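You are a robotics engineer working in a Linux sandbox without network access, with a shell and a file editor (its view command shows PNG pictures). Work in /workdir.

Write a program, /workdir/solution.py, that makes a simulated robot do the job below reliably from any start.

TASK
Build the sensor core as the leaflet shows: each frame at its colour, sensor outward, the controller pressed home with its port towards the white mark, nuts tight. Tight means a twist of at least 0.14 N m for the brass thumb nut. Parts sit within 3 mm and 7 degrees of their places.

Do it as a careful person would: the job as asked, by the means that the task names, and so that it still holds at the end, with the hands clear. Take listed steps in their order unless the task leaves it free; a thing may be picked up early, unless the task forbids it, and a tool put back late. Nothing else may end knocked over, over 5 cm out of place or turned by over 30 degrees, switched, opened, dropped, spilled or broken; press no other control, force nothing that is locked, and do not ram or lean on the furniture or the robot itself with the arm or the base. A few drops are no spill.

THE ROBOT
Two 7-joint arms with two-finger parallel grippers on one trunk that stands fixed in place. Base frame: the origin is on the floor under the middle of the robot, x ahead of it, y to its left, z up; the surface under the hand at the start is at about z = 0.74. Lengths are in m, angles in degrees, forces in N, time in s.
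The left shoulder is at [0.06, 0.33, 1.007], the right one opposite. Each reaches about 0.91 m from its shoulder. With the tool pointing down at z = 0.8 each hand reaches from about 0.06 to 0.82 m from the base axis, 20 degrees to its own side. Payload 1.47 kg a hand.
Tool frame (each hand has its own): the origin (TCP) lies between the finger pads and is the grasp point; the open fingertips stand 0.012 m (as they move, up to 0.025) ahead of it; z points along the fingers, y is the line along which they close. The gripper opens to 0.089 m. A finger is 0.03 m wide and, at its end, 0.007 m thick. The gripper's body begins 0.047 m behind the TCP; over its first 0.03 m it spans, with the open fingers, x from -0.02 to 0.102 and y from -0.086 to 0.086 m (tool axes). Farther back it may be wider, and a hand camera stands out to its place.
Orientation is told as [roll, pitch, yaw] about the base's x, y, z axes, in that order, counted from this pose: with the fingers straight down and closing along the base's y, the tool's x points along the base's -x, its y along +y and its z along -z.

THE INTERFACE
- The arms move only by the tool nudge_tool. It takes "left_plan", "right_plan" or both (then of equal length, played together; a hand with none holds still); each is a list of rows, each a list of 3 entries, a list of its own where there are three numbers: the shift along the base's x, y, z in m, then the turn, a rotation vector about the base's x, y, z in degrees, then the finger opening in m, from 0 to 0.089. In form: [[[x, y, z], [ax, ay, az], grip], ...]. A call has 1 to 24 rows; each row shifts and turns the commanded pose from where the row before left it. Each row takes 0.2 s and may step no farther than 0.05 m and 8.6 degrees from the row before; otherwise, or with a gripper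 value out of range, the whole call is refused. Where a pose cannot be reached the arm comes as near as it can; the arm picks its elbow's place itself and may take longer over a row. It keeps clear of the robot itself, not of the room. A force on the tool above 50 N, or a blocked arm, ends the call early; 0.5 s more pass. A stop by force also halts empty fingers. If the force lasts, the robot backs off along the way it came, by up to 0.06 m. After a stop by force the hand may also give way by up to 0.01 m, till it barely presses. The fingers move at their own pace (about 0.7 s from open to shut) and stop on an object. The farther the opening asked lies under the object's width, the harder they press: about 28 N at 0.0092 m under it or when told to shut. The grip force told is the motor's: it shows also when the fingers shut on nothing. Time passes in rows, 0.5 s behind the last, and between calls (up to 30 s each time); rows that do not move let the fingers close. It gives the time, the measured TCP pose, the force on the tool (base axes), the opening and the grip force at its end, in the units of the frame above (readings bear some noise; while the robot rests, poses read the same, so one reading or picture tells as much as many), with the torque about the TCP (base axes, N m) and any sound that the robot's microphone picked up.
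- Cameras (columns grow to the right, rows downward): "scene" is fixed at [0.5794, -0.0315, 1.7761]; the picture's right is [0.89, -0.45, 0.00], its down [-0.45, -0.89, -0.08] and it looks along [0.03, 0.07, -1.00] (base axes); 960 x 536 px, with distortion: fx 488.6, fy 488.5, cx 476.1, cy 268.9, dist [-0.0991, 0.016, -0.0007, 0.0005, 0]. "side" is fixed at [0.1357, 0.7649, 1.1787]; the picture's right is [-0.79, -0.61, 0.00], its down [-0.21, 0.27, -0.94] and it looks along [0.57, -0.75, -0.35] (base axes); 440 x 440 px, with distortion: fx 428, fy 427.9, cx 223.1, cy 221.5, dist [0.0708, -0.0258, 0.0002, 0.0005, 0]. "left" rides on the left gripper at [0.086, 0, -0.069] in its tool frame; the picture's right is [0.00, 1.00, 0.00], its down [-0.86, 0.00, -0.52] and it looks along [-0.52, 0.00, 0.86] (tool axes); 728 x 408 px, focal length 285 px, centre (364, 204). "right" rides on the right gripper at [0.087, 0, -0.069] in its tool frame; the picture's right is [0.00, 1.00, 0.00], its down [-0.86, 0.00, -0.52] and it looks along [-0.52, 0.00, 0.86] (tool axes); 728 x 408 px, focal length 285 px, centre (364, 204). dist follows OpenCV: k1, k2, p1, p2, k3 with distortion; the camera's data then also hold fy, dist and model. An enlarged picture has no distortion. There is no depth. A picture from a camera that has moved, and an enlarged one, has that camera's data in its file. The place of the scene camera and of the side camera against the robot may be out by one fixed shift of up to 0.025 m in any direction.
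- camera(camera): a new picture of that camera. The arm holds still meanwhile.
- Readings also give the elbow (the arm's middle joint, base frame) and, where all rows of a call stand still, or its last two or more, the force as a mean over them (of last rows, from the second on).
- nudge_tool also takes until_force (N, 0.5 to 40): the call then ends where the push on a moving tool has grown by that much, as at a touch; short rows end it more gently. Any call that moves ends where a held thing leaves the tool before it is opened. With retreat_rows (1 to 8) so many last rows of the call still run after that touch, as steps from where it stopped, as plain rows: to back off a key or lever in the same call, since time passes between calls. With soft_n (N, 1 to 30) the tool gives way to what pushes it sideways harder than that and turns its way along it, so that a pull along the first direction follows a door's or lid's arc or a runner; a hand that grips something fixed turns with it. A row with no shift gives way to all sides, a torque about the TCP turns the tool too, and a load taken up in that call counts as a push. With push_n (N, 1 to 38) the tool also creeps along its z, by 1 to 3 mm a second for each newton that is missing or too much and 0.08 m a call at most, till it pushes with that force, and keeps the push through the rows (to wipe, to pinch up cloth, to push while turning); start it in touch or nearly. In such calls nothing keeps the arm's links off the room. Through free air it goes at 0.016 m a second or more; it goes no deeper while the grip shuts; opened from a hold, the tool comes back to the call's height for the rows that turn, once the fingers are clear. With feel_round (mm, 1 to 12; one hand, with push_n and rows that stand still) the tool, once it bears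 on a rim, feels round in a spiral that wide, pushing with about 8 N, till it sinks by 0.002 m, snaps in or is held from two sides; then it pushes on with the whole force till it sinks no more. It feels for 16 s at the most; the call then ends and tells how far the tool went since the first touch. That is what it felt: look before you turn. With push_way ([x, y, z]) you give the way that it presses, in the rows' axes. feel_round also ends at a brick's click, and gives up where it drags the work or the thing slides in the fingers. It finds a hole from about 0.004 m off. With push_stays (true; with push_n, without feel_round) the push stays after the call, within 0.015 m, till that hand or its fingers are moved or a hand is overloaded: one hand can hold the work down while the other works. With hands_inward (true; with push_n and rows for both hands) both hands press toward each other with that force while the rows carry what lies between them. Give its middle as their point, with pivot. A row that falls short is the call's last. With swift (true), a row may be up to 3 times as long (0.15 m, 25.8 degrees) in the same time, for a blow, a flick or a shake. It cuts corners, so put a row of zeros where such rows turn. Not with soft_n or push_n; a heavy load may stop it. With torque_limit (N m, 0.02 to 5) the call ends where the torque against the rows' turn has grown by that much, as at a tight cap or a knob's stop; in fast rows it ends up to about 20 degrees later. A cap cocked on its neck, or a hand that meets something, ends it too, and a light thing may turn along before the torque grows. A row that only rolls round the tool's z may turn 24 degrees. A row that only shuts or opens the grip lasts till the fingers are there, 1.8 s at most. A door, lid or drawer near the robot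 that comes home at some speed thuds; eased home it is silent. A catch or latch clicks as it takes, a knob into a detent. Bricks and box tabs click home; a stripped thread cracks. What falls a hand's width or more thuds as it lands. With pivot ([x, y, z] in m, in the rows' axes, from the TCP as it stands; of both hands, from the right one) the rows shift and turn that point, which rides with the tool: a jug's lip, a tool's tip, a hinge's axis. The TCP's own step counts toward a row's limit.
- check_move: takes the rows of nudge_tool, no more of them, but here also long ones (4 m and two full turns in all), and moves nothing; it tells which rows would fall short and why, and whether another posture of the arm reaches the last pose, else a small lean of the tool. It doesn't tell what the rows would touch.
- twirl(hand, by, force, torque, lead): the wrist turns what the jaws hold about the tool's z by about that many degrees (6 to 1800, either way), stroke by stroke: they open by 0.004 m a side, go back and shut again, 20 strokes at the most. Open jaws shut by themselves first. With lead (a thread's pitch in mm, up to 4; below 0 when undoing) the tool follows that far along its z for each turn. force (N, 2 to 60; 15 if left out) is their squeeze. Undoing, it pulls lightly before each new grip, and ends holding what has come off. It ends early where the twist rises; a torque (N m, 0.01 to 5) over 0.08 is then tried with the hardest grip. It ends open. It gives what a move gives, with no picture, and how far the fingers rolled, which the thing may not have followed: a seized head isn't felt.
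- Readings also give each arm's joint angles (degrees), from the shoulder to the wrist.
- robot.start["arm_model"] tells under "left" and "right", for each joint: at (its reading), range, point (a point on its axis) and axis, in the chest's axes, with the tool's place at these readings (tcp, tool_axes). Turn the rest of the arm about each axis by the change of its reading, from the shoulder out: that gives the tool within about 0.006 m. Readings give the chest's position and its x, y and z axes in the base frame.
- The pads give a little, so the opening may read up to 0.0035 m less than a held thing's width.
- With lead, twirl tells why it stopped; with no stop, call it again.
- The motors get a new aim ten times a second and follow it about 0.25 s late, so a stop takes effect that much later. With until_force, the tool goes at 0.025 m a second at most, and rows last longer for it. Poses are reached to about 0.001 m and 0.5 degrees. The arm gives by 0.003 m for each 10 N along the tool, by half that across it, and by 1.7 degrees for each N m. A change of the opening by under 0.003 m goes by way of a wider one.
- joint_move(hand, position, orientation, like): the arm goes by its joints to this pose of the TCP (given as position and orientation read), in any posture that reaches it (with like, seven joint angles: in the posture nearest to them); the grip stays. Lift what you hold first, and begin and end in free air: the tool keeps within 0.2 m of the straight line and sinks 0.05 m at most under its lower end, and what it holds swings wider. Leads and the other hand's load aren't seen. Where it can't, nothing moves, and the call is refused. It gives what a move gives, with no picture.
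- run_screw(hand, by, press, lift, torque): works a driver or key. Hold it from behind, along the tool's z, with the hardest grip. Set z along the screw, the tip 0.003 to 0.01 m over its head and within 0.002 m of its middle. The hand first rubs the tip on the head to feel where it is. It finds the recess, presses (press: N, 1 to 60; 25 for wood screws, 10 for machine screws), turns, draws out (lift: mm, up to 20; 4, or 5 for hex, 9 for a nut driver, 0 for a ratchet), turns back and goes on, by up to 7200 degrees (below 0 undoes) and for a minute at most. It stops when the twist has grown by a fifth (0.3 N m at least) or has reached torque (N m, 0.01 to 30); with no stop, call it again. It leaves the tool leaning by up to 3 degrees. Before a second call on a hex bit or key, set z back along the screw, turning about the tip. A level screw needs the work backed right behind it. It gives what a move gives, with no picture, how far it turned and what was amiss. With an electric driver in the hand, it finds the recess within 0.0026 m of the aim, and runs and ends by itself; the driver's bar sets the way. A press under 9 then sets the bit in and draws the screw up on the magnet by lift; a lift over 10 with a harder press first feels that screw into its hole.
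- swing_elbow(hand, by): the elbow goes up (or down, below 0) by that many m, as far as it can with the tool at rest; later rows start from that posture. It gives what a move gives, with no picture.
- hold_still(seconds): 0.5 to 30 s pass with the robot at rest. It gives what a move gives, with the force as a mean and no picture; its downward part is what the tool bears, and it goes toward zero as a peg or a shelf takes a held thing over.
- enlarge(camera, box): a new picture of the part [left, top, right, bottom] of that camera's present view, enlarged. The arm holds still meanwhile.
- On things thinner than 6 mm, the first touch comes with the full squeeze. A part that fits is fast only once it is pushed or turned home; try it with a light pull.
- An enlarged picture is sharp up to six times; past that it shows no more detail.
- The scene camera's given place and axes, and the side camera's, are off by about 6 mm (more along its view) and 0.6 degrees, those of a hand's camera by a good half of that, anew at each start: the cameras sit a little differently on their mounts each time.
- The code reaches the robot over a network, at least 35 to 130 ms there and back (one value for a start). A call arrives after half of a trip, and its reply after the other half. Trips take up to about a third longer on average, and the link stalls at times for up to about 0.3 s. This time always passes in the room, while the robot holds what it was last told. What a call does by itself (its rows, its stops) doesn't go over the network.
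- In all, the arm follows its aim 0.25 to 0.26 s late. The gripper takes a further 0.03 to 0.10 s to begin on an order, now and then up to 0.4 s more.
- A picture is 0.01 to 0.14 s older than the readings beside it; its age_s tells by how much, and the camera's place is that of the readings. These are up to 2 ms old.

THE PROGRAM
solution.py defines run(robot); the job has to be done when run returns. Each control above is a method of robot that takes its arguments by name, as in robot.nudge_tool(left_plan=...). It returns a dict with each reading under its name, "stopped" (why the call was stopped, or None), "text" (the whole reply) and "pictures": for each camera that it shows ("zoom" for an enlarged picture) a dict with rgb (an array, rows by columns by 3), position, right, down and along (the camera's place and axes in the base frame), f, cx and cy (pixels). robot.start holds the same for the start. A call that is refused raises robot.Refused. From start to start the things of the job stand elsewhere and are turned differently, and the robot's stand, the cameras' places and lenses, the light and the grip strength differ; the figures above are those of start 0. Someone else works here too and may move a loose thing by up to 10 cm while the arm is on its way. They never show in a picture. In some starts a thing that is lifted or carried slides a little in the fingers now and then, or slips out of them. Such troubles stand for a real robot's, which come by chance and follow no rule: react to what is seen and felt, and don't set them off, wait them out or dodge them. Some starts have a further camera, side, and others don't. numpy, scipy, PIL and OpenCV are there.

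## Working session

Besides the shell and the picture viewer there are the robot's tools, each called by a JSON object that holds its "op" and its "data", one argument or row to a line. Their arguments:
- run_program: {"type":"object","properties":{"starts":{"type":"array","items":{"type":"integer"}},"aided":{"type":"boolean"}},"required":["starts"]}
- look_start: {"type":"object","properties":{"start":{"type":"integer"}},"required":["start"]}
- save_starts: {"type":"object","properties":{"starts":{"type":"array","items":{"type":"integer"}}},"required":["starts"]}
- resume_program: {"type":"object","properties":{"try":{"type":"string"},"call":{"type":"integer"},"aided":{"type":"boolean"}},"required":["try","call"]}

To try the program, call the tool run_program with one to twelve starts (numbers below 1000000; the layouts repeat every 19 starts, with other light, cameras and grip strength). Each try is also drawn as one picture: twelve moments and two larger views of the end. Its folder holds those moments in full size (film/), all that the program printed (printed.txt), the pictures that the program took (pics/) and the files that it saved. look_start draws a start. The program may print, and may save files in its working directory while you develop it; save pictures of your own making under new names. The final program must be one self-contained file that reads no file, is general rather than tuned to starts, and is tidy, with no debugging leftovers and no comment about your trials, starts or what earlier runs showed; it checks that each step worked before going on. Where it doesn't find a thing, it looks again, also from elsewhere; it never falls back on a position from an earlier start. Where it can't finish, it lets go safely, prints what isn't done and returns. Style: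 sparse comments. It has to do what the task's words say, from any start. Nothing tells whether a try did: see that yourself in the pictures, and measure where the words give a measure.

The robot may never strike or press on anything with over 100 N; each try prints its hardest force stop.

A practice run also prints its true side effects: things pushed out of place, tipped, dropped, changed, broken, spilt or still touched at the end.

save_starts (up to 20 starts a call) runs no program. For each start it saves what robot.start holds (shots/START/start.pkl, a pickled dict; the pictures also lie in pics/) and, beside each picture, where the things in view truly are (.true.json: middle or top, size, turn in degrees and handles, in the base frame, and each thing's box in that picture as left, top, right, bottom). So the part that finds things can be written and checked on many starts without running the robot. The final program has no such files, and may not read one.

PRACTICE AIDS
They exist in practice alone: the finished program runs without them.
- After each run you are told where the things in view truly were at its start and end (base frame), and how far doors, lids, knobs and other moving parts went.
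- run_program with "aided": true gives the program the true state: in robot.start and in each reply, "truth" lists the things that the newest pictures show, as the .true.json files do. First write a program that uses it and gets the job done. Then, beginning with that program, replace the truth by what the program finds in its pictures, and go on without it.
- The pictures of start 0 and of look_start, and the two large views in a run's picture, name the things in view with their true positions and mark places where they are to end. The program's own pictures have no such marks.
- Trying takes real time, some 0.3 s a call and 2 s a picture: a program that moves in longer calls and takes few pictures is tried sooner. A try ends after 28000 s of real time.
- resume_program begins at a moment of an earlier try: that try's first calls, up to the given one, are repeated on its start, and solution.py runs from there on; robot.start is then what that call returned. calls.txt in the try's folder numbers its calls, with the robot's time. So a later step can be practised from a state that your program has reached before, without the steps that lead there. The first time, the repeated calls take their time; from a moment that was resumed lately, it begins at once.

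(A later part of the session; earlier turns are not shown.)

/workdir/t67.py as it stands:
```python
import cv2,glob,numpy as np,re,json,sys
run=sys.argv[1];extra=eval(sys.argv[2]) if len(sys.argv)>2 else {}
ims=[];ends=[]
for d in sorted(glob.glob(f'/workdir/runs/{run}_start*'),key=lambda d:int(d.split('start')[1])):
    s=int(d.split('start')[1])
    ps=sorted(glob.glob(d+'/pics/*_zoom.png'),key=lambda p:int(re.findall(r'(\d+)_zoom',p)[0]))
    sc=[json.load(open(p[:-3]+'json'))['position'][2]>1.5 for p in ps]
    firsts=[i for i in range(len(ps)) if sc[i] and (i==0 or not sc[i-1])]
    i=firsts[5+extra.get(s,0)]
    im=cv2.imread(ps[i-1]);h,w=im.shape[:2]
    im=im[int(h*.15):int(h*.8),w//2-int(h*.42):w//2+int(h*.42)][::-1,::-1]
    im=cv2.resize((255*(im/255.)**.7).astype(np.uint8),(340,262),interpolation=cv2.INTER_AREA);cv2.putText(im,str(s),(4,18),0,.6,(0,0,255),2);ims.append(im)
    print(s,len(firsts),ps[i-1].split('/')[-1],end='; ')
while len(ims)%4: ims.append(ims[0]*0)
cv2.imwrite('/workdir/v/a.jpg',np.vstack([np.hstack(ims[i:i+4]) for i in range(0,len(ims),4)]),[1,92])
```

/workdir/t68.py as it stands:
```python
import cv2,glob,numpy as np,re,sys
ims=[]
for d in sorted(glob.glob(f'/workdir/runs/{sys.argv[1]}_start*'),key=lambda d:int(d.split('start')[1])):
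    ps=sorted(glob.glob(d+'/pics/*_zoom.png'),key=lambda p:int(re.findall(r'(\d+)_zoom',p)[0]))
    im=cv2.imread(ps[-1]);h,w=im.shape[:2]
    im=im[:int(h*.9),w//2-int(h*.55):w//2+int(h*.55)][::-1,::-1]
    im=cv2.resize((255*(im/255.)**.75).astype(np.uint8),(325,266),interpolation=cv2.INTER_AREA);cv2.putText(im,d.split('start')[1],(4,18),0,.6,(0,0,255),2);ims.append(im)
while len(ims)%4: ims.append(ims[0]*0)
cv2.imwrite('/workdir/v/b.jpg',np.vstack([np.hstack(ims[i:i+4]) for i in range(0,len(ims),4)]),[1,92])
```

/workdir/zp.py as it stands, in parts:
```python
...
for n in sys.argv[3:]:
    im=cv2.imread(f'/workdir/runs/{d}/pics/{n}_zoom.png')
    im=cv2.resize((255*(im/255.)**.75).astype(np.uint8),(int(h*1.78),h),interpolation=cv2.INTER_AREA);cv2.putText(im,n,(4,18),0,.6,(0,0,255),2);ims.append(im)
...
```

```bash
cd /workdir; python3 t67.py 045 "{81:2,83:1,84:1}"; cp v/a.jpg v/c.jpg; python3 t67.py 046 "{79:1}"; python3 t68.py 046; python3 -c "
import cv2,numpy as np
a,b,c=[cv2.imread(f'v/{n}.jpg') for n in 'abc']
cv2.imwrite('v/d.jpg',np.vstack([c,a,cv2.resize(b,(a.shape[1],278))]),[1,92])"; cmp solution.py final_046.py && echo same
```

```text
74 18 355_zoom.png; 75 18 299_zoom.png; 76 19 351_zoom.png; 77 18 326_zoom.png; 79 26 343_zoom.png; 81 20 552_zoom.png; 82 18 347_zoom.png; 83 20 391_zoom.png; 84 19 408_zoom.png; 86 19 333_zoom.png; 87 18 305_zoom.png; 88 18 350_zoom.png; 79 19 403_zoom.png; 89 18 317_zoom.png; 91 19 337_zoom.png; 93 19 413_zoom.png; same
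```

View /workdir/v/d.jpg

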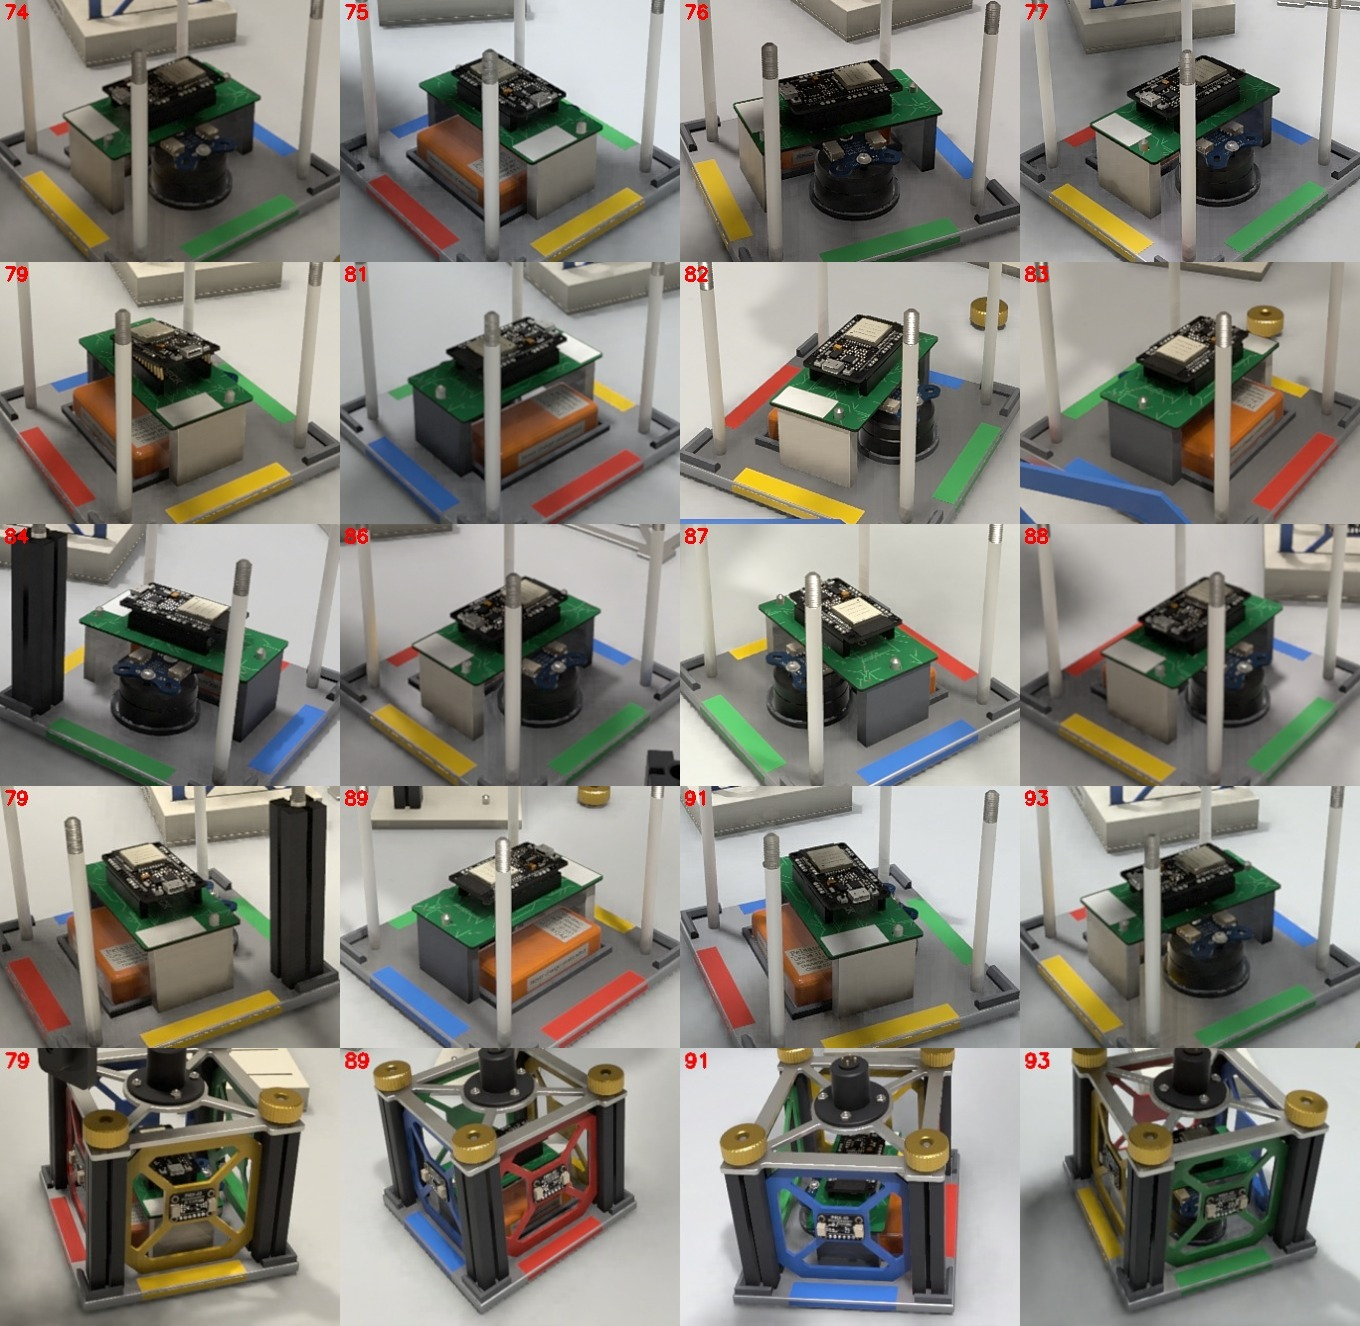

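```bash
cd /workdir && python3 - <<'E'
import cv2,numpy as np,glob,re
def crop(d,n,box):
    im=cv2.imread(f'runs/{d}/pics/{n}_zoom.png');h,w=im.shape[:2]
    im=im[int(h*box[1]):int(h*box[3]),int(w*box[0]):int(w*box[2])][::-1,::-1]
    im=cv2.resize((255*(im/255.)**.6).astype(np.uint8),(460,330),interpolation=cv2.INTER_CUBIC);cv2.putText(im,f'{d} {n}',(4,18),0,.6,(0,0,255),2);return im
ims=[crop('045_start79',343,(.36,.35,.64,.72)),crop('045_start79',340,(.25,.2,.75,.85)) if glob.glob('runs/045_start79/pics/340_zoom.png') else crop('045_start79',877,(.35,.25,.8,.75)),crop('045_start79',941,(.36,.35,.64,.72)),crop('045_start79',826,(.36,.35,.64,.72)),crop('045_start79',823,(.4,.2,.75,.72)),crop('046_start79',403,(.36,.35,.64,.72))]
cv2.imwrite('v/a.jpg',np.vstack([np.hstack(ims[:3]),np.hstack(ims[3:])]),[1,92])
E
sed -n '/def sits/,/^$/p' src/*.py; awk '$1+0>285 && $1+0<352' runs/045_start79/calls.txt | cut -c1-110 | tr '\n' ';'
```

```text
    def sits(self, thing, step, high=1.8):
        """Whether the thing is in its place, or at most so many millimetres over it."""
        home = self.home(step)
        shift, turn = thing.middle - apply(home, thing.kind.shape.middle), (inv(home) @ thing.T)[:3, :3]
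        note("  off", shift * 1e3, between(turn[:, 2], EZ), wrap(heading(turn[:, 0]), thing.kind.period))  #dbg
        return (norm(shift[:2]) < 0.002 and -0.0025 < shift[2] < high * MM
                and between(turn[:, 2], EZ) < 6 and abs(wrap(heading(turn[:, 0]), thing.kind.period)) < 6)

286 371.6 s enlarge;287 372.8 s hold_still;288 372.9 s enlarge;289 374.2 s nudge_tool;290 375.0 s joint_move;291 377.9 s nudge_tool;292 378.9 s nudge_tool;293 379.6 s nudge_tool;294 380.6 s nudge_tool;295 381.5 s nudge_tool;296 382.5 s nudge_tool;297 383.4 s nudge_tool;298 384.4 s nudge_tool;299 385.4 s nudge_tool;300 386.7 s nudge_tool;301 387.7 s nudge_tool;302 388.9 s nudge_tool;303 389.9 s hold_still;304 390.0 s enlarge;305 391.1 s hold_still;306 391.2 s enlarge;307 394.1 s joint_move;308 399.7 s joint_move;309 399.8 s enlarge;310 399.8 s enlarge;311 399.9 s enlarge;312 400.0 s enlarge;313 400.0 s enlarge;314 400.1 s enlarge;315 402.1 s joint_move;316 403.2 s hold_still;317 403.2 s enlarge;318 405.9 s joint_move;319 406.9 s hold_still;320 407.0 s enlarge;321 410.1 s joint_move;322 411.0 s nudge_tool;323 417.2 s joint_move;324 418.2 s hold_still;325 418.3 s enlarge;326 420.1 s nudge_tool;327 422.9 s nudge_tool;328 423.8 s nudge_tool;329 424.7 s nudge_tool;330 426.5 s nudge_tool;331 428.1 s nudge_tool;332 432.2 s joint_move;333 433.0 s nudge_tool;334 434.1 s hold_still;335 434.1 s enlarge;336 439.8 s joint_move;337 440.9 s hold_still;338 440.9 s enlarge;339 442.6 s nudge_tool;340 443.4 s nudge_tool;341 444.1 s nudge_tool;342 444.9 s nudge_tool;343 445.6 s nudge_tool;344 446.4 s nudge_tool;345 447.6 s nudge_tool;346 449.1 s nudge_tool;347 451.1 s nudge_tool;348 453.0 s nudge_tool;349 454.6 s nudge_tool;350 455.3 s nudge_tool;351 456.1 s nudge_tool;
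```

View /workdir/v/a.jpg

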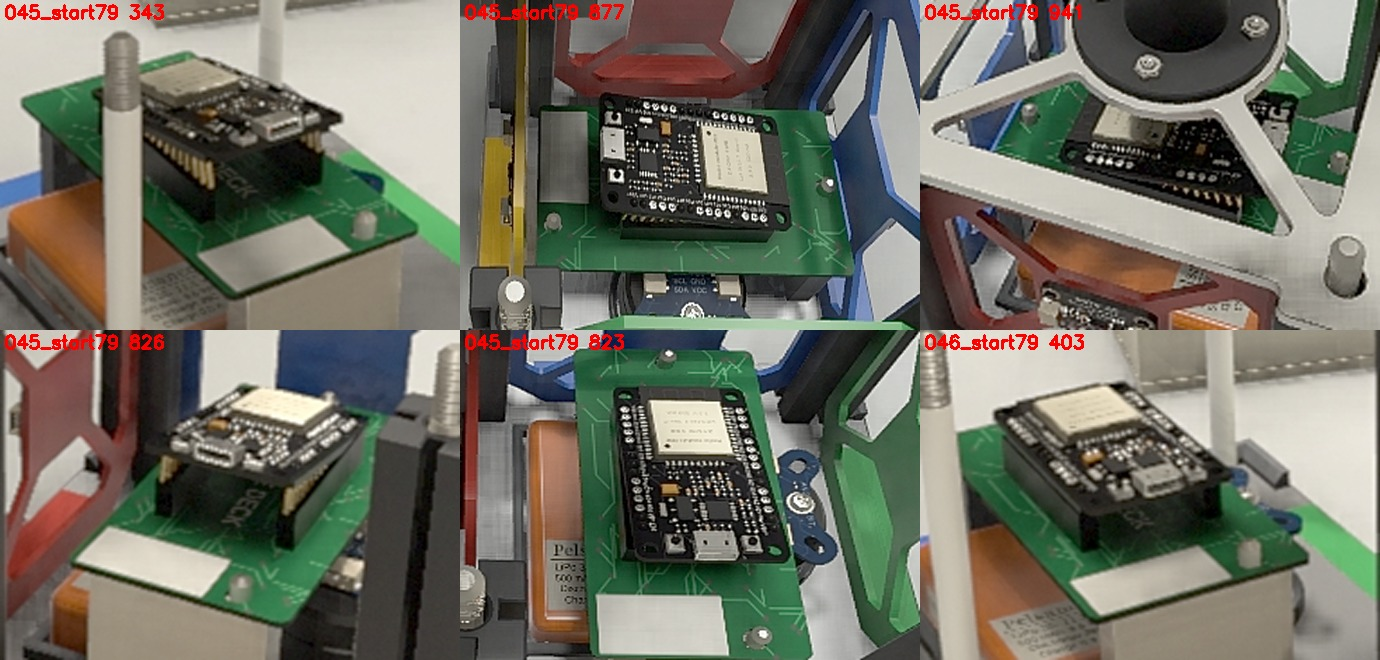

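```bash
cd /workdir && cp final_045.py solution.py && cp src_045/*.py src/ && cmp solution.py runs/045_start74/solution.py && echo "identical to the program of run 045"; sed -e 's/im=im\[:int(h\*.9),w\/\/2-int(h\*.55):w\/\/2+int(h\*.55)\]/im=im[:,w\/\/2-int(h*.61):w\/\/2+int(h*.61)]/' -e 's/ps\[-1\]/ps[-2]/' t68.py > t71.py && python3 t71.py 045
```

```text
identical to the program of run 045
```

View /workdir/v/b.jpg

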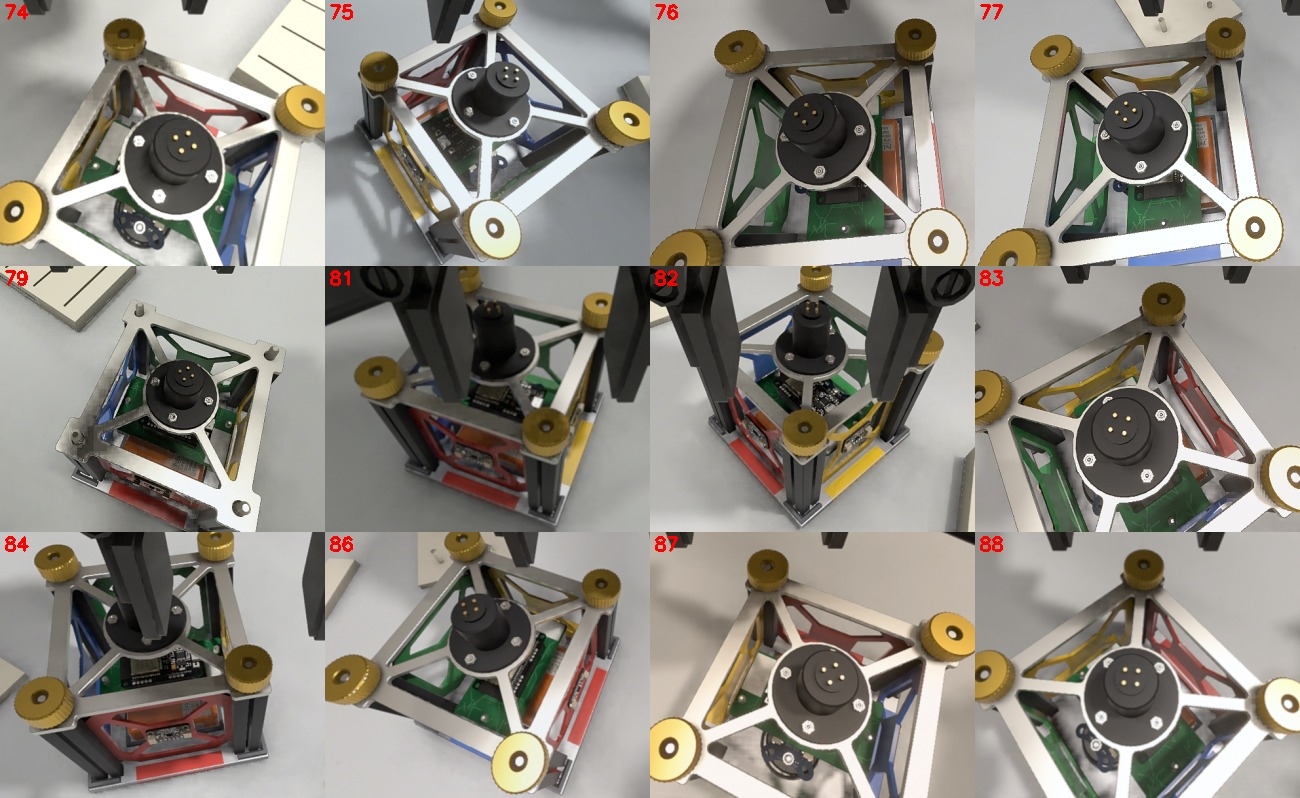

